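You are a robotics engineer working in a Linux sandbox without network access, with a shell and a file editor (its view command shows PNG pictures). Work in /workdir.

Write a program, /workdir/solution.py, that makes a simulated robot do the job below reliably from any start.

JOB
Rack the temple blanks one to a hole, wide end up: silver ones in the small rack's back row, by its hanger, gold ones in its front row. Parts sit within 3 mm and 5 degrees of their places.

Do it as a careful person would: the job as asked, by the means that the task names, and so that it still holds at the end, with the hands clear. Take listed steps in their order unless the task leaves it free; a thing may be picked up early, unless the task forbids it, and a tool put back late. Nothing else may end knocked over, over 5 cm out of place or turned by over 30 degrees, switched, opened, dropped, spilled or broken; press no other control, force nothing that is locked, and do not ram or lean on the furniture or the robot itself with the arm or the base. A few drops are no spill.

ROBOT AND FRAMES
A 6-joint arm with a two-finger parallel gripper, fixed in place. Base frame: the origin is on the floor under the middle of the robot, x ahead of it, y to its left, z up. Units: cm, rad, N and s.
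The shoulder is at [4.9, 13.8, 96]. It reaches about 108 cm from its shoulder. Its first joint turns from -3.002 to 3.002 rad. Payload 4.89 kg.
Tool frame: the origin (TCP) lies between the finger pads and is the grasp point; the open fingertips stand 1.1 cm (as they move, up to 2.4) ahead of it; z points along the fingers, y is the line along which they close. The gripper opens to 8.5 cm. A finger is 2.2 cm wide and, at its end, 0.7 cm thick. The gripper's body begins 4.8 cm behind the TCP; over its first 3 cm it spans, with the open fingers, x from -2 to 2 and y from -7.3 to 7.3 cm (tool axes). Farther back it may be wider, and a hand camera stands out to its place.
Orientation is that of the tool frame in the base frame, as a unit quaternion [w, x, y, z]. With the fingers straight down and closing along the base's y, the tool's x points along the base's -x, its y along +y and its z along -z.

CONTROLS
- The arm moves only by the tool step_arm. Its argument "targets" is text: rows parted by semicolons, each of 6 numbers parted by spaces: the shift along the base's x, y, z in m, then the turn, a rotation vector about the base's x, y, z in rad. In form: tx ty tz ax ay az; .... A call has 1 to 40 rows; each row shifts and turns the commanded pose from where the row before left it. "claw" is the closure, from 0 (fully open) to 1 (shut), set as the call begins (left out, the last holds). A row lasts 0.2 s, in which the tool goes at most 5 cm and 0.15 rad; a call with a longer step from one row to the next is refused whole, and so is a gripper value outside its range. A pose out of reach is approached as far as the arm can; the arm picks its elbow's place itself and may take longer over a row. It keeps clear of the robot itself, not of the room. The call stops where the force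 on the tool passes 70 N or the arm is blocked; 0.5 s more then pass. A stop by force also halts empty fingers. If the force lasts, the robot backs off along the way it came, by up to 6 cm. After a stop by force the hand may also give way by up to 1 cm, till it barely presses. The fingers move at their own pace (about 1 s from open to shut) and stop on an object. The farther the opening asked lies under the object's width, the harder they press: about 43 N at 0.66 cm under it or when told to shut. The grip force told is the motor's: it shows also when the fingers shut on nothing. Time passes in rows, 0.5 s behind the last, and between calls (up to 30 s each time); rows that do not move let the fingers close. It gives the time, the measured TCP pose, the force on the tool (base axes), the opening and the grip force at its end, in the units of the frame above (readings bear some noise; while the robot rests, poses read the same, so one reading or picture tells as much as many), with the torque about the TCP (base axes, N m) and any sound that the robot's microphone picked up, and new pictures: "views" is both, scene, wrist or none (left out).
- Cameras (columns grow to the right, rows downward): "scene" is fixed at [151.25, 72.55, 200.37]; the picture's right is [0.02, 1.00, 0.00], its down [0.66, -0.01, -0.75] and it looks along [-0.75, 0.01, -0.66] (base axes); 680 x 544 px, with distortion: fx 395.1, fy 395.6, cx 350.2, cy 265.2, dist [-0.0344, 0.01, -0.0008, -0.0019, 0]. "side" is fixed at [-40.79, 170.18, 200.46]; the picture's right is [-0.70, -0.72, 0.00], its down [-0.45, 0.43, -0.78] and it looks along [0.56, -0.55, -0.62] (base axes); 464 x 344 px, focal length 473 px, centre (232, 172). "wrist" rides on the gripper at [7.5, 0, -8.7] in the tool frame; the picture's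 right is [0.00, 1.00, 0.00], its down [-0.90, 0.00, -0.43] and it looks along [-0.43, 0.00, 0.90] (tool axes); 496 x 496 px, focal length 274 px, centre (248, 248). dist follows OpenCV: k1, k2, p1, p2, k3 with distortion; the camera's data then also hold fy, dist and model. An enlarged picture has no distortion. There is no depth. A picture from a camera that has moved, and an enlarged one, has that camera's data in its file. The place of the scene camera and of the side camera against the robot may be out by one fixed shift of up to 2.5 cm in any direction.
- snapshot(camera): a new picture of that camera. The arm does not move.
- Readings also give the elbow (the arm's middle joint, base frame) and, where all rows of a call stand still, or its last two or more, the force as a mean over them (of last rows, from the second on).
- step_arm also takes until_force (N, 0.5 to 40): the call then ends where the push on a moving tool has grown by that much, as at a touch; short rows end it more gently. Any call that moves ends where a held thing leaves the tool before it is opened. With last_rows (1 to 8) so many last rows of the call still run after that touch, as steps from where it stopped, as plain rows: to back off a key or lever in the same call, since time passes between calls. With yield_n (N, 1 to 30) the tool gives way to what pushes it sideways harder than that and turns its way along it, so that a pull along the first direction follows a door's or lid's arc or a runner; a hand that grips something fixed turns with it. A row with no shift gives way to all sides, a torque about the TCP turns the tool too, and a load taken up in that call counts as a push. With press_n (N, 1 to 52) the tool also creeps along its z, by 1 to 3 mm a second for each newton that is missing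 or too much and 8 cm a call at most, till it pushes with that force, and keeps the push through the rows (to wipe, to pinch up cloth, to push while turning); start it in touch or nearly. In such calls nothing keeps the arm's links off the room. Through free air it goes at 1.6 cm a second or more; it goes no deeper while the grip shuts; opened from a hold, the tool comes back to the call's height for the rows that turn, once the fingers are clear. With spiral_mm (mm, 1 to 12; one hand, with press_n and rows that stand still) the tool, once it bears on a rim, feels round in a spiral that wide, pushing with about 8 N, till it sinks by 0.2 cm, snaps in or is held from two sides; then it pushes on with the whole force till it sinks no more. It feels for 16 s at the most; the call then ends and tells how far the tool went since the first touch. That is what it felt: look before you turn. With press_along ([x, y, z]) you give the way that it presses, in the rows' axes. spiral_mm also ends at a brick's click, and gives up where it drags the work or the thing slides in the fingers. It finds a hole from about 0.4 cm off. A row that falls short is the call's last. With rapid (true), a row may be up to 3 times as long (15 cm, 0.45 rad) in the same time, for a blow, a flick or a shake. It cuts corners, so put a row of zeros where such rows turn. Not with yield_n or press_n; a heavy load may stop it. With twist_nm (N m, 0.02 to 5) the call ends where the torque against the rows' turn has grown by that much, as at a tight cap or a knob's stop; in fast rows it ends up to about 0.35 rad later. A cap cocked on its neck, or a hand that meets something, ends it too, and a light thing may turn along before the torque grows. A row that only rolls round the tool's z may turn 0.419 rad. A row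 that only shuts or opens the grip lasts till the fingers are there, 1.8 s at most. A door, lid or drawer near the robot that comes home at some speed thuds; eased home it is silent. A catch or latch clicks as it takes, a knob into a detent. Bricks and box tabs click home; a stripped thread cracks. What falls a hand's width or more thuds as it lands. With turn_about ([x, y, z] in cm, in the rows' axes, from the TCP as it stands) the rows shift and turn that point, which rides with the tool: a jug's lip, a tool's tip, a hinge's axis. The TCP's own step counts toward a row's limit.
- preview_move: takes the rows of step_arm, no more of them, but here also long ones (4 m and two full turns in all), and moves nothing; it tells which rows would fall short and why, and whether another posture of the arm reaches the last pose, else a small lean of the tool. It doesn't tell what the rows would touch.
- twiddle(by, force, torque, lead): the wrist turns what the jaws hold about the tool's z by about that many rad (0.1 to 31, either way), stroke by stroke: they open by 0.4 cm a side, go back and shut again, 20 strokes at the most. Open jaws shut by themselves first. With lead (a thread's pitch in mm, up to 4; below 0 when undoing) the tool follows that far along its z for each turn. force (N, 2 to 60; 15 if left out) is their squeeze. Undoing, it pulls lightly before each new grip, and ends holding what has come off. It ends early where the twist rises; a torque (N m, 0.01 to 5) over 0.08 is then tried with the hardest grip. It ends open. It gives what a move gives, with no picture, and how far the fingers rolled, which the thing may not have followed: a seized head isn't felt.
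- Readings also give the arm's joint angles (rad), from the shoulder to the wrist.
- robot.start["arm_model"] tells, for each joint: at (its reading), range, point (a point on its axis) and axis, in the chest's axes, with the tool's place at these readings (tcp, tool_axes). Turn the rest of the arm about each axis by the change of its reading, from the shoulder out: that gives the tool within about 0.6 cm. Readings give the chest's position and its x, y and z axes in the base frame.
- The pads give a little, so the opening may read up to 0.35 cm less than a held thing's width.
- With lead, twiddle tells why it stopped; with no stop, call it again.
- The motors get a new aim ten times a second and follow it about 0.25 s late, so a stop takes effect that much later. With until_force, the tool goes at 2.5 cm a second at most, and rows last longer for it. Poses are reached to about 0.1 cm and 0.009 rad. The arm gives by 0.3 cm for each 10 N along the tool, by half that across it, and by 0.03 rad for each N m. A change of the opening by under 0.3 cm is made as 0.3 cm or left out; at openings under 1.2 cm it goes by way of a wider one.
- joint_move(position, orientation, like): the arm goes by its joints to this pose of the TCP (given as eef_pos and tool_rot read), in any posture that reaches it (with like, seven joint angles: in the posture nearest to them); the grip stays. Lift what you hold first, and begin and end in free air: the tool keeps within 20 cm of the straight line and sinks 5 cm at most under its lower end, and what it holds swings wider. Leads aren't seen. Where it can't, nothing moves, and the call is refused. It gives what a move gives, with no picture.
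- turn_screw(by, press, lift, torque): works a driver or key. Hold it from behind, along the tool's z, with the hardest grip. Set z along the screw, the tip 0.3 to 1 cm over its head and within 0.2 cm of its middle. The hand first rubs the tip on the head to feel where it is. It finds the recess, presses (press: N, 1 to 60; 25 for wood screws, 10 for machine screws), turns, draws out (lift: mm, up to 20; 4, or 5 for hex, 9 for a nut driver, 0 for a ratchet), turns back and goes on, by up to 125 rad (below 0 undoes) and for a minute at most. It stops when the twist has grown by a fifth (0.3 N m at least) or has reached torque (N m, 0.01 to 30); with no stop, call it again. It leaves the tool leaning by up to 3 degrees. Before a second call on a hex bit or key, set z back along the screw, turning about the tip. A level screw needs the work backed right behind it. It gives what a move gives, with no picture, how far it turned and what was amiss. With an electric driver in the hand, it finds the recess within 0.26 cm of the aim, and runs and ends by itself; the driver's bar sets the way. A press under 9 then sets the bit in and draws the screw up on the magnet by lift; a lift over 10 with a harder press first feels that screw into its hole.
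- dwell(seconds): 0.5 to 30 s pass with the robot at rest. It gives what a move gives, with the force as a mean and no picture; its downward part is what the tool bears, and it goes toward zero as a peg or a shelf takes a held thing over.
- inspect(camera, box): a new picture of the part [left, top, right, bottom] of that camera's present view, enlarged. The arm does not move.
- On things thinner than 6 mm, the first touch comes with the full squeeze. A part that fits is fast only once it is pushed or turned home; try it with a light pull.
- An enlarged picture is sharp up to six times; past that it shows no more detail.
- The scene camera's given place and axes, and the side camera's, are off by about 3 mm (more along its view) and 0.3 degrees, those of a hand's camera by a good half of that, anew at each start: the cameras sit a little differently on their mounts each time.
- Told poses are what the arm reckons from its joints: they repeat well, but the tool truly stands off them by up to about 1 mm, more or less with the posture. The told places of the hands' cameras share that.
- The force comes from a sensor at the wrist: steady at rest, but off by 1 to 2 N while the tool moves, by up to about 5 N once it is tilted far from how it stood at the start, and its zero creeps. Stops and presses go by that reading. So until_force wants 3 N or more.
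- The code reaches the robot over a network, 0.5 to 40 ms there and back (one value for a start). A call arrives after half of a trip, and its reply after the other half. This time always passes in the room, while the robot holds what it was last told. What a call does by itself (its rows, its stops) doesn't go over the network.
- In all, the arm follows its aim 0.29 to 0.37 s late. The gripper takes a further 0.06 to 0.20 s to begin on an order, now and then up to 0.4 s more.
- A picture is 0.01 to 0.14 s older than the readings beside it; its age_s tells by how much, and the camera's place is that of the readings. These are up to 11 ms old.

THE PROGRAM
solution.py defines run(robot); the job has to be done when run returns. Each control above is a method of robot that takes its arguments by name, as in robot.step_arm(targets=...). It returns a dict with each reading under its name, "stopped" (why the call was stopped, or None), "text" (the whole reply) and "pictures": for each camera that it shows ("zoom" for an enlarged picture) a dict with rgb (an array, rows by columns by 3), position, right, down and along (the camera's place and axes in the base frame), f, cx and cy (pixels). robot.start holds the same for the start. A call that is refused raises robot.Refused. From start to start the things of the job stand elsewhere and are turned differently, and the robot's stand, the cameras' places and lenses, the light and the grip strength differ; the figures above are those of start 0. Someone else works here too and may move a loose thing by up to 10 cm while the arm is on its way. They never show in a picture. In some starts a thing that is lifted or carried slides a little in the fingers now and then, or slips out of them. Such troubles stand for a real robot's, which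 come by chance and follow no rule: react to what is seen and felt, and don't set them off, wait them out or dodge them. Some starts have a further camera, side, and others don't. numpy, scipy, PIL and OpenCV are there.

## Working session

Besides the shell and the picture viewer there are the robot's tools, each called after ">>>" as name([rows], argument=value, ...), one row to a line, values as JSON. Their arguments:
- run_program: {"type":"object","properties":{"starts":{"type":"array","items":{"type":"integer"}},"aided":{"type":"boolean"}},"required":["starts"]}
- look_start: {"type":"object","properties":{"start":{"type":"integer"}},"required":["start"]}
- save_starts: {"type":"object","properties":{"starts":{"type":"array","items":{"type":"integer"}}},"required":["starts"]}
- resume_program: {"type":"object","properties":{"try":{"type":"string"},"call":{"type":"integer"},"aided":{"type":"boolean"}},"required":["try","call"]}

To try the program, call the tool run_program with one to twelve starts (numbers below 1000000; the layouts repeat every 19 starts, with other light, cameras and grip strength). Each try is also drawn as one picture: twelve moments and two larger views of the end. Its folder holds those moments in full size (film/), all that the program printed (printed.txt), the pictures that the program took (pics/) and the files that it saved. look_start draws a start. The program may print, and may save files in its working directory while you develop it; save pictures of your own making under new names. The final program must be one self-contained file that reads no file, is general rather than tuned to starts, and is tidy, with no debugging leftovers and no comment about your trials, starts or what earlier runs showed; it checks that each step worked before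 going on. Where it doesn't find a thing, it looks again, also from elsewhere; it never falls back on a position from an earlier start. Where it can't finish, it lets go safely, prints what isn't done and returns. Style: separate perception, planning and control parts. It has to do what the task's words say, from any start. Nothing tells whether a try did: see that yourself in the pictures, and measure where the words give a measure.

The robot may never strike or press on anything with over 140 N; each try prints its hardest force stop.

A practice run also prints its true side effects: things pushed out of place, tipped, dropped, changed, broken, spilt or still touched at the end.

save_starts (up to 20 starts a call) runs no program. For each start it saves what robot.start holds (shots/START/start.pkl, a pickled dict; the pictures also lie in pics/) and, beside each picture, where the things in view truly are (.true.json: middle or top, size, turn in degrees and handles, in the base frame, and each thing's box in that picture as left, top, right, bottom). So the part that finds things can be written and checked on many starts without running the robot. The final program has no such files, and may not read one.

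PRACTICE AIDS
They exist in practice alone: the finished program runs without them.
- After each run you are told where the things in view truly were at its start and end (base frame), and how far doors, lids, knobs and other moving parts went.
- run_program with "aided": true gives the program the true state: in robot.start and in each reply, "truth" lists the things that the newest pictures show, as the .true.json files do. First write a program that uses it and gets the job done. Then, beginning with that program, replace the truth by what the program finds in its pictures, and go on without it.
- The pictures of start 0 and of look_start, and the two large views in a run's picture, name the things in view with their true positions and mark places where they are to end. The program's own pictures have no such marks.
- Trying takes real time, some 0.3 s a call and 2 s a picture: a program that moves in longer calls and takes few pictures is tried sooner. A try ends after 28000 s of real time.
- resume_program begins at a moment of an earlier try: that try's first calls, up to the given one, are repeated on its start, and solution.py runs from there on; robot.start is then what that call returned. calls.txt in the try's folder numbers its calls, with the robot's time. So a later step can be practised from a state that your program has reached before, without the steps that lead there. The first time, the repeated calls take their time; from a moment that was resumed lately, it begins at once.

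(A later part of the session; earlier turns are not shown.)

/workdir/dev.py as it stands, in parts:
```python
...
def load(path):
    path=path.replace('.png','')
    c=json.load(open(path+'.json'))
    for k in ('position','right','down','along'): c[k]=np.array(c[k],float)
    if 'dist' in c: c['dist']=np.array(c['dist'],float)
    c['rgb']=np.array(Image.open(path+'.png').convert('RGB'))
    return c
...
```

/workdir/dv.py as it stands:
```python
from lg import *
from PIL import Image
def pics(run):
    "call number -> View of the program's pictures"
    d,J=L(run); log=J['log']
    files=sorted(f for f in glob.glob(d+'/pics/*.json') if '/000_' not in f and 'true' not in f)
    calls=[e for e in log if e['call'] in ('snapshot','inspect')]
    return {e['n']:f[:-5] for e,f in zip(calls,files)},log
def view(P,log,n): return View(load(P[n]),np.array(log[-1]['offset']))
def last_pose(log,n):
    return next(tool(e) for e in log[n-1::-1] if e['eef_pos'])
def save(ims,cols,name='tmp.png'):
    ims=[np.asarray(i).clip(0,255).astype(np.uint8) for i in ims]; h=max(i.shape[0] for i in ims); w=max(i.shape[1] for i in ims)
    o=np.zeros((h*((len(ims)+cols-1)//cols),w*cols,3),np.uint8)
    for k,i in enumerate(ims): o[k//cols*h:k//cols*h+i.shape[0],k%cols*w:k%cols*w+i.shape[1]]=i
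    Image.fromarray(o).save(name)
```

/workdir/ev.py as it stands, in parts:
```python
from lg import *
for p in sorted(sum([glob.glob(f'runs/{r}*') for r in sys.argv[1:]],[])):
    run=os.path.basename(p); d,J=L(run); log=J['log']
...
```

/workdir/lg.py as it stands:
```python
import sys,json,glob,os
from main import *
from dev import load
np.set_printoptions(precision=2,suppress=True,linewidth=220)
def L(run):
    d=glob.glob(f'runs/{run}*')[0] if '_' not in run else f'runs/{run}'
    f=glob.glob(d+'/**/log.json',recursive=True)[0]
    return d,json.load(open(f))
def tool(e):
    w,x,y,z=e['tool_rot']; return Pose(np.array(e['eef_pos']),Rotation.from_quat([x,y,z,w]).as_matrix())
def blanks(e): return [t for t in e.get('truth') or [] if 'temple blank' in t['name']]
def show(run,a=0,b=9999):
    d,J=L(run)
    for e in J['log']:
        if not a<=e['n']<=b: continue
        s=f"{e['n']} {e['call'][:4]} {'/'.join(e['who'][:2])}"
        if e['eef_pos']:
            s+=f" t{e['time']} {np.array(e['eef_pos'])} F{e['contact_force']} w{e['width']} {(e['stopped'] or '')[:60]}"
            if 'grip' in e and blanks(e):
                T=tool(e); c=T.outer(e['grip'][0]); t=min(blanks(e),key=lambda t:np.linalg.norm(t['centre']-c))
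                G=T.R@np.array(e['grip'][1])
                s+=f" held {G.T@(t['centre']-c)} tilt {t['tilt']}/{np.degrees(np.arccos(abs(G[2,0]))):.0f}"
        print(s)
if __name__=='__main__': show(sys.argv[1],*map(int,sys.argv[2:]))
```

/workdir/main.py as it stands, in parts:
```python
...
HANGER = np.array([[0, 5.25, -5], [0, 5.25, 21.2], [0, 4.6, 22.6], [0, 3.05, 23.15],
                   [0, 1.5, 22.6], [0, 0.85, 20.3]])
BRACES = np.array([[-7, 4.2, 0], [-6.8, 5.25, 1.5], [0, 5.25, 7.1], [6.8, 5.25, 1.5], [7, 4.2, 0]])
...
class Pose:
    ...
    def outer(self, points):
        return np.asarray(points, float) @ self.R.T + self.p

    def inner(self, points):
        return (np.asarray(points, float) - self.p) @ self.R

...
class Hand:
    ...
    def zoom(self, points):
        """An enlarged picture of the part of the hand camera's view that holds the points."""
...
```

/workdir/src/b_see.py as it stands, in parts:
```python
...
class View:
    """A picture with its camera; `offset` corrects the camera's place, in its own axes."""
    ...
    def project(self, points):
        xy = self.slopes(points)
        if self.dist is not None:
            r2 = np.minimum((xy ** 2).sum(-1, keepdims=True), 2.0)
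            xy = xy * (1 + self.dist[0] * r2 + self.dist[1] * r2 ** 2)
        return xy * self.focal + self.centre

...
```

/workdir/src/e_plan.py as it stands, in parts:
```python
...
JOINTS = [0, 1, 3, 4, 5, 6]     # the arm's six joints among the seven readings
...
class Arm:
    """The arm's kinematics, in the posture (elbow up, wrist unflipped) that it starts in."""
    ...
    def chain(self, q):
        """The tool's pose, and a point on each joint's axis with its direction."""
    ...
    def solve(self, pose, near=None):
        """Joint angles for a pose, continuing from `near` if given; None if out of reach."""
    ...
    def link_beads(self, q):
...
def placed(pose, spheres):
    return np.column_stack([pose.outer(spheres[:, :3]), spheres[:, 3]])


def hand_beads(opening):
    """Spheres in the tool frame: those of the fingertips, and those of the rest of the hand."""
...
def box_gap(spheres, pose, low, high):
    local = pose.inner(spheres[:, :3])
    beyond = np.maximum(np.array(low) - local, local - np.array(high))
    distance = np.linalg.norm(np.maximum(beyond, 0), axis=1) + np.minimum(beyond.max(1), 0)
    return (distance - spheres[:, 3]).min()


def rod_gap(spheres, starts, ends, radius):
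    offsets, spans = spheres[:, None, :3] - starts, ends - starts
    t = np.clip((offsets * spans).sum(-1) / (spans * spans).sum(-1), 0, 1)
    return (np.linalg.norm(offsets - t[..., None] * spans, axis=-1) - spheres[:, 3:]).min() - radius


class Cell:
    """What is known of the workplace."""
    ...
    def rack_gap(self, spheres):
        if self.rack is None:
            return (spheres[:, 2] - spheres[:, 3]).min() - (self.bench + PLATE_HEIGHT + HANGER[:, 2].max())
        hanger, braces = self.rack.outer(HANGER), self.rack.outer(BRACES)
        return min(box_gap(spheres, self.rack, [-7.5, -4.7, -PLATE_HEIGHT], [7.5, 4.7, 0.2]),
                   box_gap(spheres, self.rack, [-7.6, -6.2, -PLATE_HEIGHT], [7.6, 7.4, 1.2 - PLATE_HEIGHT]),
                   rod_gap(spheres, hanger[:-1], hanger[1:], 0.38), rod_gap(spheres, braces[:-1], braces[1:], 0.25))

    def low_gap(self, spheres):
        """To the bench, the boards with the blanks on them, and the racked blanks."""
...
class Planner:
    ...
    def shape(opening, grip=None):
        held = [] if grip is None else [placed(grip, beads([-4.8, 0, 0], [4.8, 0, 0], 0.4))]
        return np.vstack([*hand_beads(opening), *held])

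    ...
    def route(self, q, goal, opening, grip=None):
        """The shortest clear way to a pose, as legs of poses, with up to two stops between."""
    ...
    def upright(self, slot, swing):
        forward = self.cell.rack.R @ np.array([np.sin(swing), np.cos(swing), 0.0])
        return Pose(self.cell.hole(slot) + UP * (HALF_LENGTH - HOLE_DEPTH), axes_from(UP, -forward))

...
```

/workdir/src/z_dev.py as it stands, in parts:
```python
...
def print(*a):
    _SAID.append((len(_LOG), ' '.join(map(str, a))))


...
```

```bash
cd /workdir; cat > tr.py <<'E'
"per check: tilts of all racked blanks in the row"
from lg import *
d,J=L(sys.argv[1]); log=J['log']; last=None
for e in log:
    if e['call']=='step_arm' or 'rack' not in e or not e['filled'] or not blanks(e): continue
    rk=next((t for t in e['truth'] if 'rack' in t['name']),None)
    rack=Pose(*map(np.array,e['rack'])); cell=Cell(); cell.rack=rack; pl=Planner(None,cell); out=[]
    for r,k,sw in e['filled']:
        up=pl.upright((r,k),sw); t=min(blanks(e),key=lambda t:np.linalg.norm(t['centre']-up.p)); o=up.inner(t['centre'])
        out.append('-' if np.linalg.norm(o)>2 else f"{t['tilt']}"+('' if t['tilt']<5 else f"({o[1]:+.1f},{o[2]:+.1f})"))
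    s=' '.join(out)+f"  rack {rk and (rk['centre'][:2],rk['yaw'])}"
    if s!=last and rk: print(e['n'],e['who'][1],s)
    if rk: last=s
print(J['said'])
E
python tr.py 012_start44; cat sh.py
```

```text
30 look_at_tops 2  rack ([57.1, 47.2], -45.0)
58 look_at_tops 2 2  rack ([57.1, 47.2], -45.0)
88 look_at_tops 2 2 3  rack ([57.1, 47.2], -45.0)
102 look_at_tops 2 2 3 2  rack ([57.1, 47.2], -45.0)
130 look_at_tops 2 2 3 2 2  rack ([57.1, 47.2], -45.0)
144 look_at_tops 2 2 3 2 2 2  rack ([57.1, 47.2], -45.0)
160 insert 2 2 3 6(+0.3,+0.3) 10(+0.2,+0.4) 0  rack ([57.3, 47.3], -45.0)
161 check_grip 2 2 3 6(+0.2,+0.5) 10(+0.0,+0.6) 0  rack ([57.3, 47.3], -45.0)
167 look_at_tops 2 2 2 6(+0.2,+0.5) 10(+0.0,+0.6) 0 2  rack ([57.3, 47.3], -45.0)
169 confirm 2 2 2 6(+0.2,+0.5) 10(+0.0,+0.5) 0 2  rack ([57.3, 47.3], -45.0)
175 check_grip 2 2 2 6(+0.2,+0.5) 10(+0.0,+0.6) 0 2  rack ([57.3, 47.3], -45.0)
181 look_at_tops 2 2 2 6(+0.2,+0.5) 10(+0.0,+0.6) 0 2 3  rack ([57.3, 47.3], -45.0)
183 confirm 2 2 2 6(+0.2,+0.5) 10(+0.0,+0.5) 0 2 3  rack ([57.3, 47.3], -45.0)
189 check_grip 2 2 2 6(+0.2,+0.5) 10(+0.0,+0.6) 0 2 3  rack ([57.3, 47.3], -45.0)
195 look_at_tops 2 2 2 6(+0.2,+0.5) 10(+0.0,+0.6) 0 2 3 2  rack ([57.3, 47.3], -45.0)
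197 confirm 2 2 2 6(+0.2,+0.5) 10(+0.0,+0.5) 0 2 3 2  rack ([57.3, 47.3], -45.0)
203 check_grip 2 2 2 6(+0.2,+0.5) 10(+0.0,+0.6) 0 2 3 2  rack ([57.3, 47.3], -45.0)
209 look_at_tops 2 2 2 6(+0.2,+0.5) 10(+0.0,+0.6) 0 2 3 2 2  rack ([57.3, 47.3], -45.0)
216 insert 2 2 2 6(+0.2,+0.5) 10(+0.0,+0.5) 0 2 3 2 2  rack ([57.3, 47.3], -45.0)
217 check_grip 2 2 2 6(+0.2,+0.5) 10(+0.0,+0.6) 0 2 3 2 2  rack ([57.3, 47.3], -45.0)
223 look_at_tops 2 2 2 6(+0.2,+0.5) 10(+0.0,+0.6) 0 2 3 2 2 3  rack ([57.3, 47.3], -45.0)
225 confirm 2 2 2 6(+0.2,+0.5) 10(+0.1,+0.5) 0 2 3 2 2 3  rack ([57.3, 47.3], -45.0)
231 check_grip 2 2 2 6(+0.2,+0.5) 10(+0.1,+0.6) 0 2 3 2 2 3  rack ([57.3, 47.3], -45.0)
237 look_at_tops 2 2 2 6(+0.2,+0.5) 10(+0.1,+0.6) 0 2 3 2 2 3 2  rack ([57.3, 47.3], -45.0)
239 confirm 2 2 2 6(+0.2,+0.5) 10(+0.0,+0.5) 0 2 3 2 2 3 2  rack ([57.3, 47.3], -45.0)
254 check_grip 2 2 2 6(+0.2,+0.5) 10(+0.1,+0.6) 0 2 3 2 2 3 2  rack ([57.3, 47.3], -45.0)
260 look_at_tops 2 2 2 6(+0.2,+0.5) 10(+0.1,+0.6) 0 2 3 2 2 3 2 3  rack ([57.3, 47.3], -45.0)
262 confirm 2 2 2 6(+0.2,+0.5) 10(+0.1,+0.5) 0 2 3 2 2 3 2 3  rack ([57.3, 47.3], -45.0)
277 check_grip 2 2 2 6(+0.2,+0.5) 10(+0.1,+0.6) 0 2 3 2 2 3 2 3  rack ([57.3, 47.3], -45.0)
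283 look_at_tops 2 2 2 6(+0.2,+0.5) 10(+0.1,+0.6) 0 2 3 2 2 3 2 3 2  rack ([57.3, 47.3], -45.0)
[[40, 'Setback: a blank has turned in the fingers.'], [70, 'Setback: a blank did not go into its hole.'], [112, 'Setback: a blank has turned in the fingers.'], [283, 'The silver row is full.'], [283, 'The gold row is full.']]
from dv import *
run=sys.argv[1]; P,log=pics(run); ims=[]
for n in map(int,sys.argv[2:]):
    im=np.ascontiguousarray(view(P,log,n).rgb.astype(np.uint8)); im=cv2.resize(im,(496,496),interpolation=cv2.INTER_AREA)
    cv2.putText(im,str(n),(5,18),0,0.6,(255,0,0),2); ims.append(im)
save(ims,min(len(ims),3))
```

```bash
cd /workdir; python lg.py 012_start44 144 167 | cut -c1-190; python sh.py 012_start44 144 146 160 161 167 283
```

```text
144 insp zoom/look_at_tops
145 step travel/pick t254.8 [37.96 54.74 83.72] F[0.3, 0.3, 0.6] w1.32 
146 snap look/confirm
147 step lower/pick t257.9 [37.92 54.8  79.6 ] F[-0.3, 1.1, 0.1] w1.32 
148 step open_to/pick t259.2 [37.92 54.8  79.6 ] F[0.1, 0.7, 0.3] w0.4 
149 step rise/pick t260.7 [37.92 54.84 83.64] F[0.4, 0.8, 0.0] w0.4  held [ 0.   -0.03  0.05] tilt 90/90
150 step travel/lay t261.8 [38.66 53.75 83.65] F[0.5, 1.1, 0.5] w0.4  held [0.   0.05 0.04] tilt 90/90
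151 step lower/lay t264.9 [38.7  53.78 79.62] F[0.3, 1.1, 1.5] w0.4  held [ 0.05  0.   -0.03] tilt 90/90
152 step open_to/lay t266.7 [38.69 53.78 79.52] F[-0.3, 0.8, 1.0] w1.48  held [ 0.06 -0.    0.07] tilt 90/90
153 step rise/lay t268.2 [38.69 53.76 83.52] F[0.2, 0.8, -0.2] w1.48 
154 step travel/pick t269.8 [43.69 56.49 83.87] F[-0.9, 0.5, 1.0] w1.48 
155 snap look/confirm
156 step lower/pick t272.9 [43.7  56.51 79.74] F[-0.1, 0.8, 1.5] w1.48 
157 step open_to/pick t274.2 [43.66 56.52 79.74] F[-0.3, 0.1, 2.1] w0.76 
158 step rise/pick t275.7 [43.72 56.45 83.77] F[-0.5, 0.4, 0.2] w0.76  held [ 0.05 -0.04 -0.06] tilt 90/90
159 step travel/insert t279.3 [47.3  52.57 95.35] F[-2.1, 1.3, -2.3] w0.76  held [-0.03  0.   -0.04] tilt 2/2
160 snap look/insert
161 insp zoom/check_grip
162 step insert/rack_one t281.1 [53.6  52.07 94.41] F[-1.8, 1.7, -2.1] w0.76  held [-0.08  0.08  0.01] tilt 2/2
163 step lower/set_down t285.1 [53.56 52.12 88.58] F[-1.4, 2.2, 0.3] w0.76 stopped in row 17: the force on the tool changed by as much  held [-0.07  0.03  0.02] tilt 2/2
164 step open_to/insert t286.9 [53.55 52.12 88.59] F[-1.5, 1.5, -1.4] w1.32  held [-0.07  0.03 -0.  ] tilt 2/2
165 step insert/rack_one t288.8 [49.58 52.53 89.57] F[-1.8, 1.2, -0.9] w1.32 
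166 step travel/look_from t290.7 [49.95 52.84 97.56] F[-0.7, 0.5, -1.2] w1.32 
167 insp zoom/look_at_tops
```

View /workdir/tmp.png

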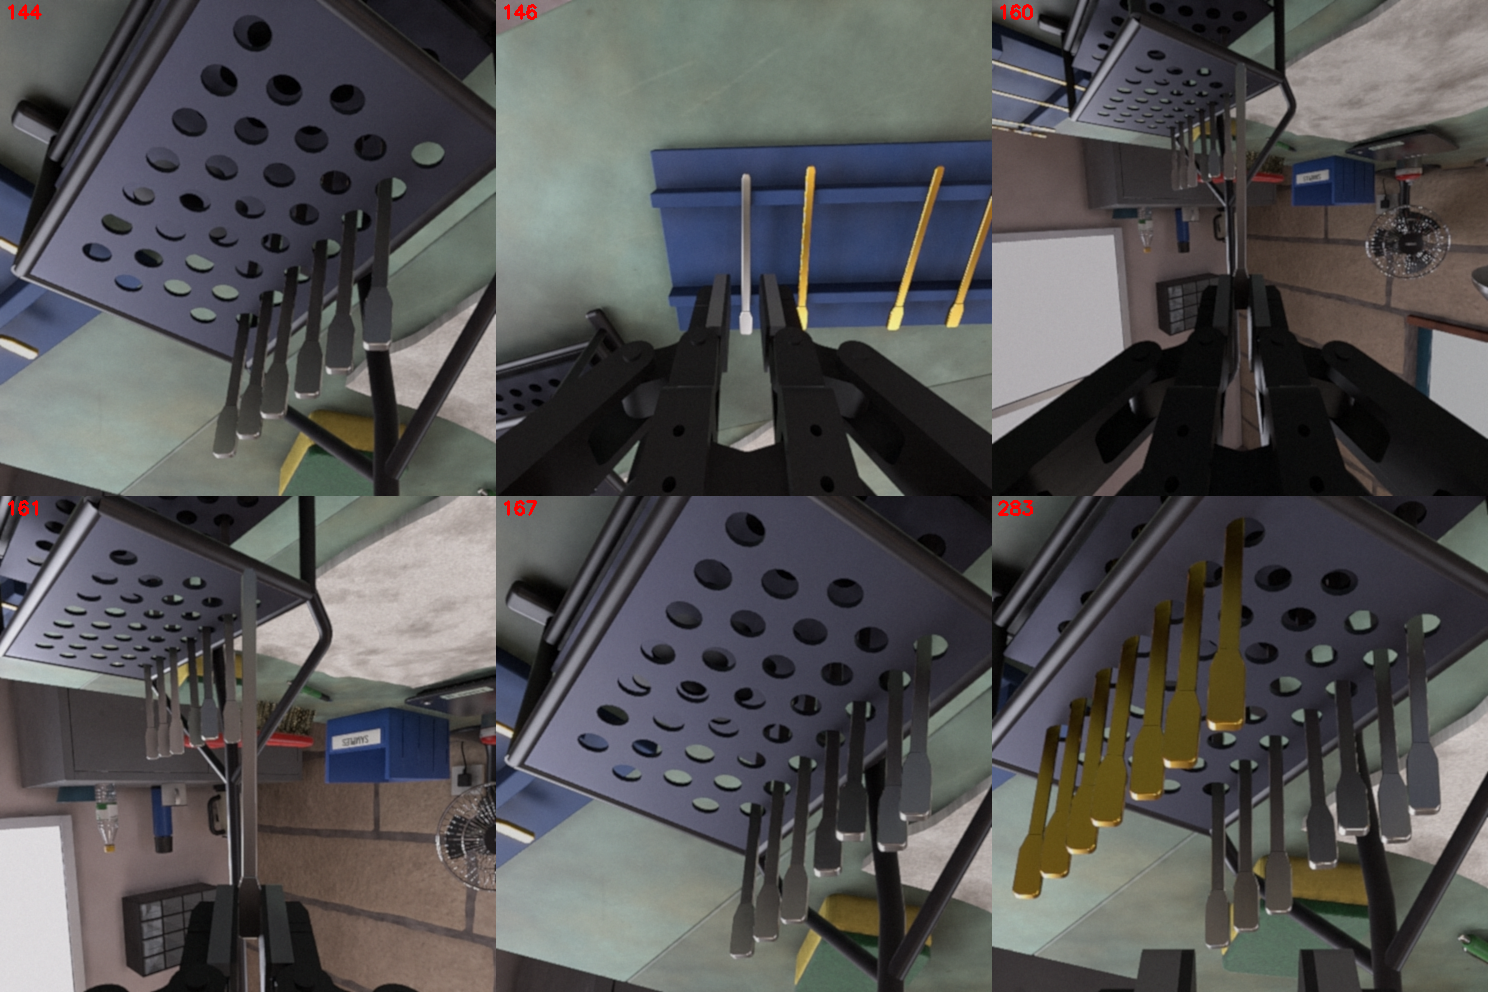

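```bash
cd /workdir; cat > gp.py <<'E'
from lg import *
import pickle
def setup(run):
    d,J=L(run); st=dict(J['start']); return d,J,Arm(st)
def cell_at(log,n):
    e=log[n-1]; cell=Cell(); cell.rack=Pose(*map(np.array,e['rack'])); cell.bench=cell.rack.p[2]-7
    cell.filled={(r,k):s for r,k,s in e['filled']}
    f=next(x for x in log[n-1::-1] if 'boards' in x)
    cell.boards=[Pose(*map(np.array,b)) for b in f['boards']]
    return cell
if __name__=='__main__':
    d,J,arm=setup(sys.argv[1]); log=J['log']
    for e in log[int(sys.argv[2])-1:int(sys.argv[3])]:
        rk=next((t for t in e.get('truth') or [] if 'rack' in t['name']),None)
        if not e['eef_pos']: print(e['n'],'rack',rk and (rk['centre'],rk['yaw'])); continue
        cell=cell_at(log,e['n']); T=tool(e); q=np.array(e['joint angles'])[JOINTS]; tips,rest=hand_beads(e['width']); links=arm.link_beads(q)
        cb=cell.boards; cell.boards=[]; cell.bench=0
        print(e['n'],e['who'][:2],'rack gaps',*[f'{cell.rack_gap(s):.1f}' for s in (placed(T,tips),placed(T,rest),links)],'blank gaps',*[f'{cell.low_gap(s):.1f}' for s in (placed(T,tips),placed(T,rest),links)],q)
E
python gp.py 012_start44 143 160; sed -n '143,160p' runs/012_start44/calls.txt | cut -c1-220
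```

```text
143 ['travel', 'look_from'] rack gaps 7.1 7.1 8.6 blank gaps 7.9 10.8 15.7 [0.83 0.43 1.72 2.58 2.06 0.81]
144 rack ([57.1, 47.2, 91.2], -45.0)
145 ['travel', 'pick'] rack gaps 9.9 8.7 11.3 blank gaps 16.4 13.3 14.5 [0.83 0.53 1.72 2.25 1.57 0.36]
146 rack ([57.1, 47.2, 91.2], -45.0)
147 ['lower', 'pick'] rack gaps 9.6 7.2 9.0 blank gaps 16.6 12.6 13.8 [0.83 0.6  1.74 2.34 1.57 0.35]
148 ['open_to', 'pick'] rack gaps 10.0 7.2 9.0 blank gaps 16.9 12.6 13.8 [0.83 0.6  1.74 2.34 1.57 0.35]
149 ['rise', 'pick'] rack gaps 10.4 9.0 11.3 blank gaps 16.8 13.4 14.5 [0.83 0.53 1.72 2.25 1.57 0.36]
150 ['travel', 'lay'] rack gaps 9.2 8.0 10.3 blank gaps 15.9 12.4 13.5 [0.81 0.52 1.74 2.27 1.56 0.31]
151 ['lower', 'lay'] rack gaps 8.8 6.3 8.0 blank gaps 16.0 11.6 12.8 [0.81 0.59 1.76 2.35 1.57 0.31]
152 ['open_to', 'lay'] rack gaps 8.3 6.2 7.9 blank gaps 15.7 11.6 12.8 [0.81 0.59 1.76 2.35 1.57 0.31]
153 ['rise', 'lay'] rack gaps 8.8 7.6 10.3 blank gaps 15.5 12.4 13.5 [0.81 0.53 1.74 2.26 1.57 0.31]
154 ['travel', 'pick'] rack gaps 6.6 5.2 2.6 blank gaps 10.9 6.7 8.1 [0.76 0.75 1.27 1.7  1.49 0.24]
155 rack ([57.1, 47.2, 91.2], -45.0)
156 ['lower', 'pick'] rack gaps 6.4 2.7 1.1 blank gaps 11.0 6.4 6.9 [0.75 0.8  1.3  1.77 1.49 0.24]
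157 ['open_to', 'pick'] rack gaps 6.8 2.8 1.2 blank gaps 11.3 6.5 7.0 [0.75 0.8  1.3  1.77 1.49 0.24]
158 ['rise', 'pick'] rack gaps 6.8 5.2 2.6 blank gaps 11.1 6.7 7.9 [0.75 0.75 1.27 1.7  1.49 0.24]
159 ['travel', 'insert'] rack gaps 10.4 11.7 14.4 blank gaps 8.5 11.3 16.0 [1.01 0.73 1.83 3.5  2.56 0.58]
160 rack ([57.3, 47.3, 91.2], -45.0)
143 252.0 s step_arm
144 252.0 s inspect
145 254.8 s step_arm
146 254.8 s snapshot
147 257.9 s step_arm
148 259.2 s step_arm
149 260.7 s step_arm
150 261.8 s step_arm
151 264.9 s step_arm
152 266.7 s step_arm
153 268.2 s step_arm
154 269.8 s step_arm
155 269.8 s snapshot
156 272.9 s step_arm
157 274.2 s step_arm
158 275.7 s step_arm
159 279.3 s step_arm
160 279.3 s snapshot
```

```bash
cd /workdir; cat > rt.py <<'E'
from gp import *
d,J,arm=setup(sys.argv[1]); log=J['log']; n=int(sys.argv[2]); e0=next(e for e in log[n-2::-1] if e['eef_pos']); e=log[n-1]
cell=cell_at(log,n); pl=Planner(arm,cell); q=np.array(e0['joint angles'])[JOINTS]; grip=Pose(*map(np.array,e['grip'])) if 'grip' in e else None
way=pl.route(q,tool(e),e0['width'],grip)
def parts(s):
    c=cell; hanger,braces=c.rack.outer(HANGER),c.rack.outer(BRACES); out=[]
    for i in range(len(s)):
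        x=s[i:i+1]; g=[box_gap(x,c.rack,[-7.5,-4.7,-7],[7.5,4.7,0.2]),box_gap(x,c.rack,[-7.6,-6.2,-7],[7.6,7.4,-5.8]),rod_gap(x,hanger[:-1],hanger[1:],0.38),rod_gap(x,braces[:-1],braces[1:],0.25)]
        out.append((min(g),i,'box foot hanger brace'.split()[int(np.argmin(g))]))
    g,i,w=min(out); return f'{g:.1f} #{i}/{len(s)} {w} {cell.rack.inner(s[i,:3]).round(0)}'
for k,leg in enumerate([[tool(e0)]]+way):
    for p in leg:
        q=arm.solve(p,q); print(k,p.p,q,'| hand',parts(placed(p,pl.shape(e0['width'],grip))),'| links',parts(arm.link_beads(q)))
E
python rt.py 012_start44 159 | cut -c1-200; ls runs/012_start44 runs/012_start44/film
```

```text
0 [43.72 56.45 83.77] [0.75 0.75 1.27 1.7  1.48 0.24] | hand 5.2 #159/245 box [-13.  -2.   4.] | links 2.6 #15/37 hanger [-1. -4. 27.]
1 [43.95 56.25 84.44] [0.77 0.71 1.33 1.79 1.54 0.26] | hand 5.7 #158/245 box [-13.  -2.   4.] | links 4.1 #16/37 hanger [-0. -6. 27.]
1 [44.15 56.03 85.09] [0.79 0.68 1.38 1.88 1.6  0.28] | hand 6.1 #158/245 box [-13.  -2.   5.] | links 5.7 #16/37 hanger [-1. -8. 28.]
1 [44.35 55.82 85.73] [0.8  0.64 1.44 1.97 1.66 0.31] | hand 6.0 #111/245 box [-14.  -3.   2.] | links 7.3 #16/37 hanger [-2. -9. 28.]
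1 [44.54 55.6  86.37] [0.82 0.61 1.5  2.06 1.72 0.33] | hand 5.9 #111/245 box [-14.  -3.   2.] | links 8.8 #16/37 hanger [ -3. -11.  28.]
1 [44.74 55.38 87.01] [0.84 0.58 1.55 2.16 1.78 0.35] | hand 5.8 #71/245 box [-13.  -2.   2.] | links 10.3 #16/37 hanger [ -4. -12.  27.]
1 [44.94 55.17 87.65] [0.86 0.56 1.61 2.26 1.85 0.37] | hand 5.7 #71/245 box [-13.  -2.   3.] | links 11.8 #16/37 hanger [ -5. -14.  27.]
1 [45.13 54.95 88.3 ] [0.87 0.55 1.66 2.36 1.91 0.39] | hand 5.8 #71/245 box [-13.  -2.   4.] | links 12.7 #36/37 box [-17.  -4.  14.]
1 [45.33 54.73 88.94] [0.89 0.53 1.7  2.46 1.97 0.42] | hand 6.0 #103/245 box [-13.  -3.   4.] | links 13.1 #36/37 box [-17.  -5.  15.]
1 [45.53 54.51 89.58] [0.9  0.53 1.74 2.57 2.03 0.44] | hand 5.7 #224/245 box [-13.  -5.   2.] | links 13.4 #36/37 box [-17.  -5.  15.]
1 [45.72 54.3  90.22] [0.92 0.53 1.78 2.67 2.09 0.46] | hand 5.3 #220/245 box [-13.  -5.   2.] | links 13.7 #36/37 box [-18.  -6.  15.]
1 [45.92 54.08 90.87] [0.93 0.54 1.81 2.78 2.15 0.48] | hand 4.9 #216/245 box [-13.  -5.   1.] | links 13.9 #36/37 box [-18.  -7.  15.]
1 [46.12 53.86 91.51] [0.95 0.55 1.84 2.89 2.21 0.5 ] | hand 4.5 #213/245 box [-12.  -5.   1.] | links 14.0 #36/37 box [-18.  -7.  15.]
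1 [46.31 53.65 92.15] [0.96 0.57 1.86 3.   2.28 0.51] | hand 4.0 #209/245 box [-12.  -5.   1.] | links 14.2 #36/37 box [-18.  -7.  15.]
1 [46.51 53.43 92.79] [0.97 0.59 1.87 3.1  2.33 0.53] | hand 3.6 #206/245 box [-11.  -4.   0.] | links 14.3 #36/37 box [-18.  -8.  15.]
1 [46.71 53.21 93.43] [0.98 0.62 1.87 3.21 2.39 0.55] | hand 3.2 #204/245 box [-11.  -4.   0.] | links 14.3 #36/37 box [-18.  -8.  15.]
1 [46.9  52.99 94.08] [0.99 0.65 1.86 3.31 2.45 0.56] | hand 2.8 #203/245 box [-11.  -3.   1.] | links 14.4 #36/37 box [-18.  -8.  15.]
1 [47.1  52.78 94.72] [1.   0.69 1.85 3.4  2.51 0.57] | hand 2.6 #203/245 box [-10.  -2.   1.] | links 14.4 #36/37 box [-18.  -8.  15.]
1 [47.3  52.57 95.35] [1.01 0.73 1.83 3.5  2.56 0.58] | hand 2.6 #203/245 box [-10.  -1.   2.] | links 14.5 #36/37 box [-18.  -8.  15.]
runs/012_start44:
calls.txt
film
film.png
log.json
pics
printed.txt
solution.py

runs/012_start44/film:
00_0s.png
01_29s.png
02_56s.png
03_74s.png
04_103s.png
05_132s.png
06_170s.png
07_217s.png
08_276s.png
09_323s.png
10_402s.png
11_492s.png
```

```bash
cd /workdir; cat > lk.py <<'E'
from gp import *
def parts(cell,s):
    c=cell; hanger,braces=c.rack.outer(HANGER),c.rack.outer(BRACES); out=[]
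    i=int(np.argmin([c.rack_gap(s[i:i+1]) for i in range(len(s))])); x=s[i:i+1]
    g=[box_gap(x,c.rack,[-7.5,-4.7,-7],[7.5,4.7,0.2]),box_gap(x,c.rack,[-7.6,-6.2,-7],[7.6,7.4,-5.8]),rod_gap(x,hanger[:-1],hanger[1:],0.38),rod_gap(x,braces[:-1],braces[1:],0.25)]
    return f"{min(g):.1f}#{i}{'bfhr'[int(np.argmin(g))]}"
for p in sorted(sum([glob.glob(f'runs/{r}*') for r in sys.argv[1:]],[])):
    run=os.path.basename(p); d,J,arm=setup(run); log=J['log']; out=[]; last=None
    for e in log:
        rk=next((t for t in e.get('truth') or [] if 'small coating rack' in t['name']),None)
        if rk and not e['eef_pos']:
            cur=(*rk['centre'],rk['yaw'],rk['tilt'])
            if last and cur!=last: out.append(f"[{e['n']} MOVED {np.subtract(cur,last).round(1).tolist()}]")
            last=cur
        if not e['eef_pos'] or 'rack' not in e or e['who'][0]=='open_to': continue
        cell=cell_at(log,e['n']); q=np.array(e['joint angles'])[JOINTS]; links=arm.link_beads(q)
        if cell.rack_gap(links)<2.6: out.append(f"{e['n']}:{parts(cell,links)}")
        rest=placed(tool(e),hand_beads(e['width'])[1])
        if cell.rack_gap(rest)<0.8: out.append(f"{e['n']}:H{parts(cell,rest)}")
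    print(run[1:3],run.split('start')[1],' '.join(out))
E
python lk.py 011 012 | cut -c1-700
```

```text
11 19 33:2.3#36h
11 23 30:H0.7#80b 32:H0.8#80b 34:H0.8#80b 36:H0.7#80b [63 MOVED [0.0, -0.1, 0.0, 0.0, 0.0]]
11 24 
11 26 
11 27 
11 28 13:1.9#36b 20:H0.8#80b 69:1.9#16h
11 29 13:1.9#17h 21:H0.7#80b 28:1.3#16h [32 MOVED [0.8, 0.2, 0.0, 2.0, 0.0]] 41:1.2#16h [47 MOVED [0.2, 0.1, 0.0, 0.0, 0.0]] 53:2.2#16h 66:2.5#16h
11 30 
11 31 13:1.9#16h 21:H0.8#80b 89:H0.6#80b 217:2.0#15h 217:H0.7#50b 230:2.1#15h 230:H0.6#50b 243:2.2#15h 243:H0.6#50b 256:2.0#15h 256:H0.6#50b 269:1.9#15h 269:H0.6#50b 282:2.2#15h 282:H0.5#50b 295:1.9#15h 295:H0.5#50b 303:2.0#16h 308:1.7#16h 321:1.9#16h 334:1.8#16h 347:1.6#16h 360:1.7#16h 373:1.8#16h 386:1.7#16h 395:1.3#16h 397:2.6#16h 403:2.4#16h 406:2.5#16h 408:1.2#16h 416:2.5#16h 419:2.6#16h 421:1.5#16h 423:2.5#16h 429:2.5#16h 432:2.6#16h 434:1.3#16h 445:2.5#16h 447:1.3#16h 455:2.5#16h 460:1.3#16h 462:2.5#16h 468:2.5#16h 473:1.3#16h 475:2.4#16h 481:2.1#16h 486:1.3#16h 488:2.5#16h 494:2.6#16h 497:2.6#16h 499:1.3#16h 501:2.4#16h 510:2.6#16h 512:1.3#16h 514:2.6#16h 536:1.3#16h 549:1.4#16h 562:
11 32 155:1.9#16h [220 MOVED [-0.1, -0.1, 0.0, 0.0, 0.0]] 260:2.6#16h 262:1.4#16h
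11 34 13:1.9#16h 268:2.5#31h 286:2.1#16h
11 37 
12 38 23:2.5#36h
12 39 [102 MOVED [0.0, -0.1, 0.0, 0.0, 0.0]] [159 MOVED [-0.1, 0.0, 0.0, 0.0, 0.0]] [264 MOVED [0.0, -0.1, 0.0, 0.0, 0.0]] 267:H0.5#7b [287 MOVED [0.0, -0.1, 0.0, 0.0, 0.0]] 294:H0.8#46b 299:H0.6#42b [362 MOVED [-0.1, -0.1, 0.0, 0.0, 0.0]]
12 40 15:2.5#16h 25:2.5#36h 29:1.6#16h
12 41 30:2.5#36h 191:2.6#16h 193:1.3#16h 327:H0.6#6b 336:1.6#16h
12 42 29:H0.8#80b
12 43 29:H0.8#80b
12 44 19:1.8#15h 29:2.4#36h 33:1.4#16h 156:1.1#15h [160 MOVED [0.2, 0.1, 0.0, 0.0, 0.0]] 249:1.2#16h 251:2.5#16h
12 45 24:2.5#36h [42 MOVED [0.0, -0.1, 0.0, 0.0, 0.0]] 110:1.6#16h 131:2.3#16h 133:1.3#16h 135:2.3#16h
12 46 38:2.5#36h [91 MOVED [0.0, -0.3, 0.0, -1.0, 0.0]]
12 47 13:1.9#36b 42:2.1#16h 135:2.5#16h 149:1.9#16h [271 MOVED [-0.1, 0.0, 0.0, 0.0, 0.0]]
12 48 13:1.7#17h 27:1.1#16h [31 MOVED [0.8, 0.3, 0.0, 2.0, 0.0]] 42:2.2#16h 139:1.3#16h [169 MOVED [0.0, -0.1, 0.0, 0.0, 0.0]] 198:H0.5#49b 207:H0.7#49b 226:1.9#15h [230 MOVED [0.2, 0.1, 0.0, 0.0, 0.0]] 231:1.9#15h [289 MOVED [-0.1, 0.0, 0.0, 0.0, 0.0]] 378:1.9#25h
12 49 
```

```bash
cd /workdir; python lg.py 012_start48 24 31 | cut -c1-120; python rt.py 012_start48 30 | cut -c1-200 | head -12; python rt.py 012_start48 25 | cut -c1-200 | tail -8
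```

```text
24 insp zoom/look_at_tops
25 step travel/pick t37.5 [53.25 52.9  83.79] F[0.2, 0.2, 0.1] w1.36 
26 snap look/confirm
27 step lower/pick t40.5 [53.34 53.04 79.67] F[-0.2, 0.0, 0.3] w1.36 
28 step open_to/pick t42.1 [53.34 53.05 79.67] F[-0.1, 0.2, 0.4] w0.76 
29 step rise/pick t43.5 [53.28 53.02 83.69] F[0.0, -0.1, -0.5] w0.76  held [ 0.03 -0.01  0.09] tilt 90/90
30 step travel/insert t47.8 [63.55 43.35 95.46] F[0.2, -0.4, 0.3] w0.76  held [0.1  0.01 0.12] tilt 2/2
31 snap look/insert
0 [53.28 53.02 83.69] [0.63 0.9  1.   1.47 1.49 0.16] | hand 5.7 #161/245 box [-13.  -2.   5.] | links 2.7 #16/37 hanger [ 0. -5. 27.]
1 [53.33 52.38 84.35] [0.63 0.84 1.09 1.57 1.53 0.18] | hand 6.0 #159/245 box [-13.  -3.   5.] | links 4.7 #16/37 hanger [-0. -7. 27.]
1 [53.46 51.67 85.06] [0.63 0.79 1.18 1.67 1.56 0.19] | hand 6.1 #158/245 box [-13.  -4.   5.] | links 6.7 #16/37 hanger [-1. -9. 28.]
1 [53.6  50.97 85.76] [0.64 0.73 1.26 1.76 1.6  0.2 ] | hand 6.2 #111/245 box [-14.  -5.   2.] | links 8.7 #16/37 hanger [ -1. -11.  29.]
1 [53.74 50.26 86.47] [0.64 0.69 1.33 1.86 1.63 0.22] | hand 5.8 #111/245 box [-14.  -5.   2.] | links 10.6 #36/37 box [-15.  -3.  13.]
1 [53.88 49.56 87.18] [0.64 0.64 1.41 1.96 1.67 0.23] | hand 5.4 #71/245 box [-13.  -5.   2.] | links 11.1 #36/37 box [-15.  -4.  14.]
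1 [54.02 48.85 87.88] [0.64 0.6  1.48 2.05 1.7  0.24] | hand 5.1 #71/245 box [-12.  -5.   3.] | links 11.7 #34/37 hanger [-15.  -5.  19.]
1 [54.16 48.15 88.59] [0.65 0.56 1.54 2.15 1.74 0.25] | hand 5.1 #71/245 box [-12.  -5.   4.] | links 12.0 #35/37 hanger [-15.  -6.  18.]
1 [54.3  47.44 89.29] [0.65 0.53 1.61 2.25 1.78 0.27] | hand 5.2 #71/245 box [-11.  -6.   5.] | links 12.3 #36/37 hanger [-14.  -7.  16.]
1 [54.44 46.74 90.  ] [0.65 0.5  1.67 2.35 1.81 0.28] | hand 5.6 #71/245 box [-10.  -6.   5.] | links 12.5 #36/37 hanger [-14.  -8.  16.]
1 [54.58 46.03 90.7 ] [0.66 0.47 1.72 2.45 1.85 0.29] | hand 6.1 #236/245 box [-11.  -8.   5.] | links 12.7 #36/37 hanger [-14.  -9.  17.]
1 [54.72 45.33 91.41] [0.66 0.45 1.78 2.55 1.88 0.3 ] | hand 6.3 #232/245 box [-10.  -9.   5.] | links 13.0 #36/37 hanger [-14. -10.  17.]
1 [59.47 47.   93.53] [0.6  0.55 1.46 2.14 1.76 0.4 ] | hand 5.2 #201/203 hanger [-8. -0. 21.] | links 6.6 #36/37 hanger [-10.  -4.  20.]
1 [58.58 47.84 92.14] [0.6  0.58 1.41 2.04 1.72 0.36] | hand 6.1 #201/203 hanger [-9.  0. 19.] | links 7.1 #36/37 hanger [-11.  -3.  19.]
1 [57.69 48.69 90.74] [0.6  0.62 1.35 1.94 1.68 0.33] | hand 5.6 #71/203 box [-9. -3.  6.] | links 7.7 #35/37 hanger [-12.  -2.  20.]
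1 [56.8  49.53 89.35] [0.61 0.67 1.29 1.85 1.64 0.3 ] | hand 4.9 #71/203 box [-11.  -3.   4.] | links 8.2 #34/37 hanger [-13.  -1.  21.]
1 [55.91 50.37 87.96] [0.61 0.72 1.22 1.75 1.61 0.26] | hand 4.9 #71/203 box [-12.  -3.   3.] | links 8.6 #33/37 hanger [-13.   0.  22.]
1 [55.03 51.21 86.57] [0.62 0.78 1.15 1.66 1.57 0.23] | hand 5.4 #111/203 box [-13.  -4.   3.] | links 7.4 #15/37 hanger [-2. -8. 30.]
1 [54.14 52.06 85.18] [0.62 0.83 1.08 1.56 1.53 0.2 ] | hand 5.7 #158/203 box [-12.  -3.   5.] | links 5.1 #15/37 hanger [-2. -6. 28.]
1 [53.25 52.9  83.79] [0.62 0.9  1.   1.47 1.49 0.17] | hand 5.5 #160/203 box [-13.  -3.   4.] | links 2.8 #16/37 hanger [ 0. -5. 27.]
```

View /workdir/runs/012_start48/film.png

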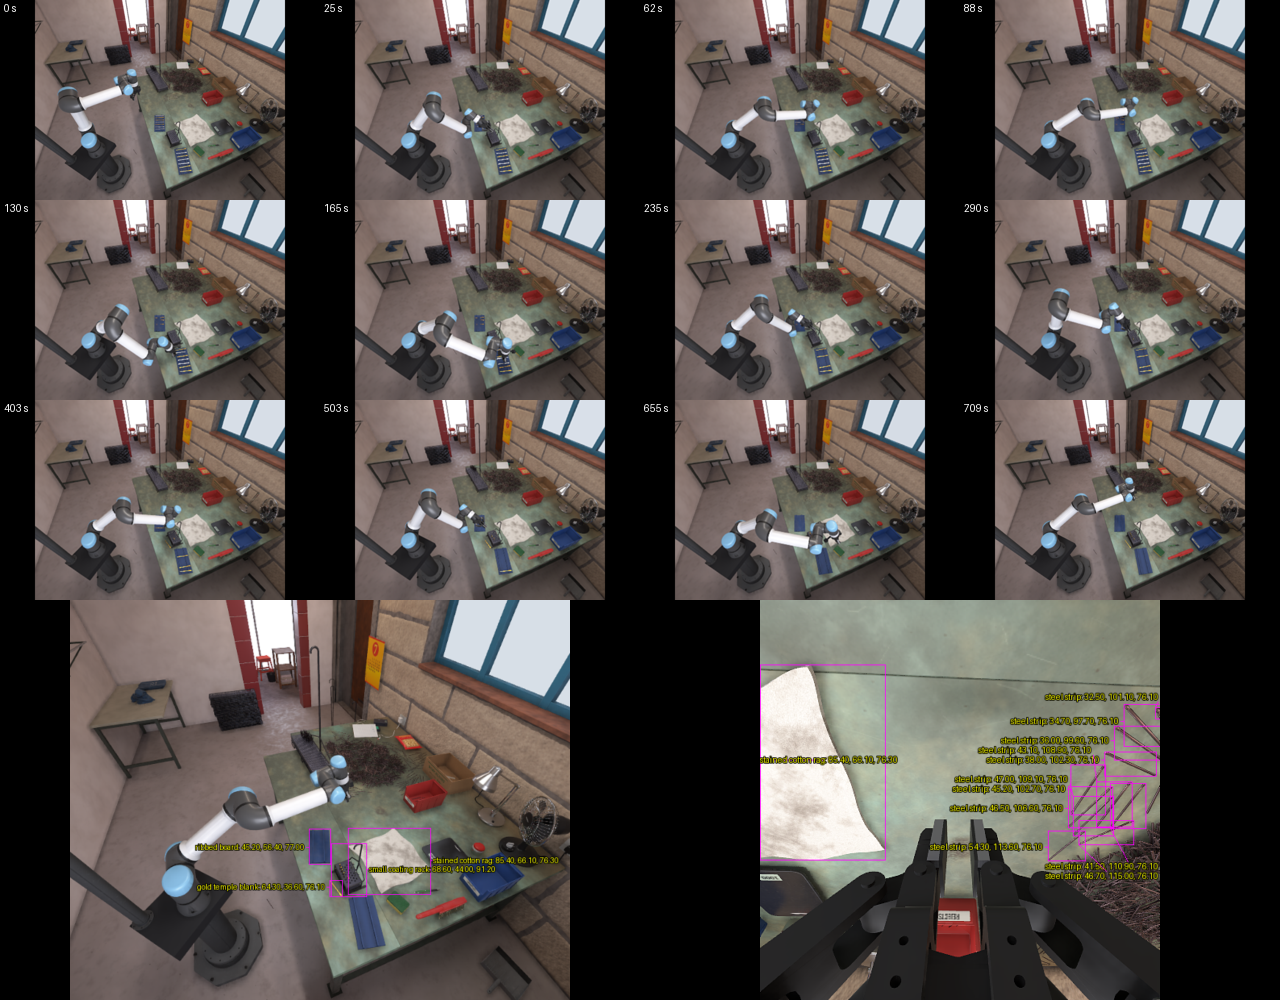

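```bash
cd /workdir; cat > solution.py <<'E'
import numpy as np, json
def run(robot):
    r=robot.snapshot(camera="scene"); p=r["pictures"]["scene"]
    for name in robot.start["pictures"].keys()|{"scene","side"}:
        if name=="wrist": continue
        try:
            r=robot.snapshot(camera=name); p=r["pictures"][name]
        except Exception as e:
            print(name,e); continue
        d=np.array([66,46,100])-np.array(p["position"]); u=p["cx"]+p["f"]*(d@p["right"])/(d@p["along"]); v=p["cy"]+p["f"]*(d@p["down"])/(d@p["along"])
        r=robot.inspect(camera=name,box=[int(u-55),int(v-55),int(u+55),int(v+55)])
        print([t for t in r.get("truth",[]) if "rack" in t["name"]])
E
```

```text
(no output)
```

>>> resume_program(try="012_start48", call=28, aided=true)

```text
start 48: the program ran to its end; ended at 42 s after 5 calls; force stops 0; side effects: tr silver is still touched; picture: runs/013_start48/film.png
truly, at the start (base frame, cm): silver temple blank middle [41.1, 64.9, 78.1], turned -65.0 degrees; gold temple blank middle [42.1, 62.2, 78.1], turned -61.0 degrees; gold temple blank middle [43.8, 59.2, 78.1], turned -64.0 degrees; silver temple blank middle [45.4, 56.5, 78.1], turned -63.0 degrees; gold temple blank middle [46.5, 53.5, 78.1], turned -62.0 degrees; silver temple blank middle [48.3, 50.6, 78.1], turned -65.0 degrees; silver temple blank middle [49.6, 48.1, 78.1], turned -61.0 degrees; gold temple blank middle [78.8, 35.9, 78.1], turned -56.0 degrees; silver temple blank middle [80.4, 32.8, 78.1], turned -59.0 degrees; gold temple blank middle [82.1, 30.2, 78.1], turned -58.0 degrees; silver temple blank middle [83.9, 27.7, 78.1], turned -57.0 degrees; silver temple blank middle [85.4, 24.6, 78.1], turned -60.0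 degrees; gold temple blank middle [87.2, 22.3, 78.1], turned -56.0 degrees; gold temple blank middle [89.1, 19.3, 78.1], turned -60.0 degrees; ribbed board middle [45.2, 56.4, 77.0], turned -63.0 degrees
truly, at the end (base frame, cm): silver temple blank middle [41.1, 64.9, 78.1], turned -65.0 degrees; gold temple blank middle [42.1, 62.2, 78.1], turned -61.0 degrees; gold temple blank middle [43.8, 59.2, 78.1], turned -64.0 degrees; silver temple blank middle [45.4, 56.5, 78.1], turned -63.0 degrees; gold temple blank middle [46.5, 53.5, 78.1], turned -62.0 degrees; silver temple blank middle [48.3, 50.6, 78.1], turned -65.0 degrees; silver temple blank middle [73.5, 42.5, 83.2], turned -94.0 degrees; gold temple blank middle [78.8, 35.9, 78.1], turned -56.0 degrees; silver temple blank middle [80.4, 32.8, 78.1], turned -59.0 degrees; gold temple blank middle [82.1, 30.2, 78.1], turned -58.0 degrees; silver temple blank middle [83.9, 27.7, 78.1], turned -57.0 degrees; silver temple blank middle [85.4, 24.6, 78.1], turned -60.0 degrees; gold temple blank middle [87.2, 22.3, 78.1], turned -56.0 degrees; gold temple blank middle [89.1, 19.3, 78.1], turned -60.0 degrees; ribbed board middle [45.2, 56.4, 77.0], turned -63.0 degrees; small coating rack middle [68.5, 44.0, 91.2], turned -43.0 degrees
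[{'name': 'small coating rack', 'centre': [68.5, 44.0, 91.2], 'size': [15.2, 13.5, 30.5], 'yaw': -43.0, 'tilt': 0, 'foot_top_z': [76.0, 106.5]}]
[{'name': 'small coating rack', 'centre': [68.5, 44.0, 91.2], 'size': [15.2, 13.5, 30.5], 'yaw': -43.0, 'tilt': 0, 'foot_top_z': [76.0, 106.5]}]
```

```bash
cd /workdir; ls runs/013_start48/pics; python - <<'E'
from gp import *
from dv import *
d,J,arm=setup('012_start48'); e=J['log'][27]; q=np.array(e['joint angles'])[JOINTS]; cell=cell_at(J['log'],28)
ims=[]
for f in sorted(glob.glob('runs/013_start48/pics/*zoom.json')):
    v=View(load(f[:-5])); im=np.ascontiguousarray(v.rgb.astype(np.uint8))
    for b in arm.link_beads(q)[10:]:
        u=v.project(b[:3]); r=b[3]*v.focal[0]/v.camera.inner(b[:3])[2]
        cv2.circle(im,tuple(u.astype(int).tolist()),int(r),(0,255,0),1)
    cv2.polylines(im,[v.project(cell.rack.outer(HANGER)).astype(np.int32)],False,(255,0,0),1)
    ims.append(im)
save(ims,2); print(arm.chain(q)[1],arm.chain(q)[0].p,tool(e).p)
E
```

```text
036_scene.json
036_scene.png
037_scene.json
037_scene.png
038_zoom.json
038_zoom.png
039_side.json
039_side.png
040_zoom.json
040_zoom.png
[[  6.01   0.    96.  ]
 [ -2.07  11.19  96.  ]
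 [ 33.41  20.63 121.1 ]
 [ 62.7   41.77 105.86]
 [ 55.27  52.07 105.86]
 [ 58.83  55.6   92.64]] [53.39 53.06 79.77] [53.34 53.05 79.67]
```

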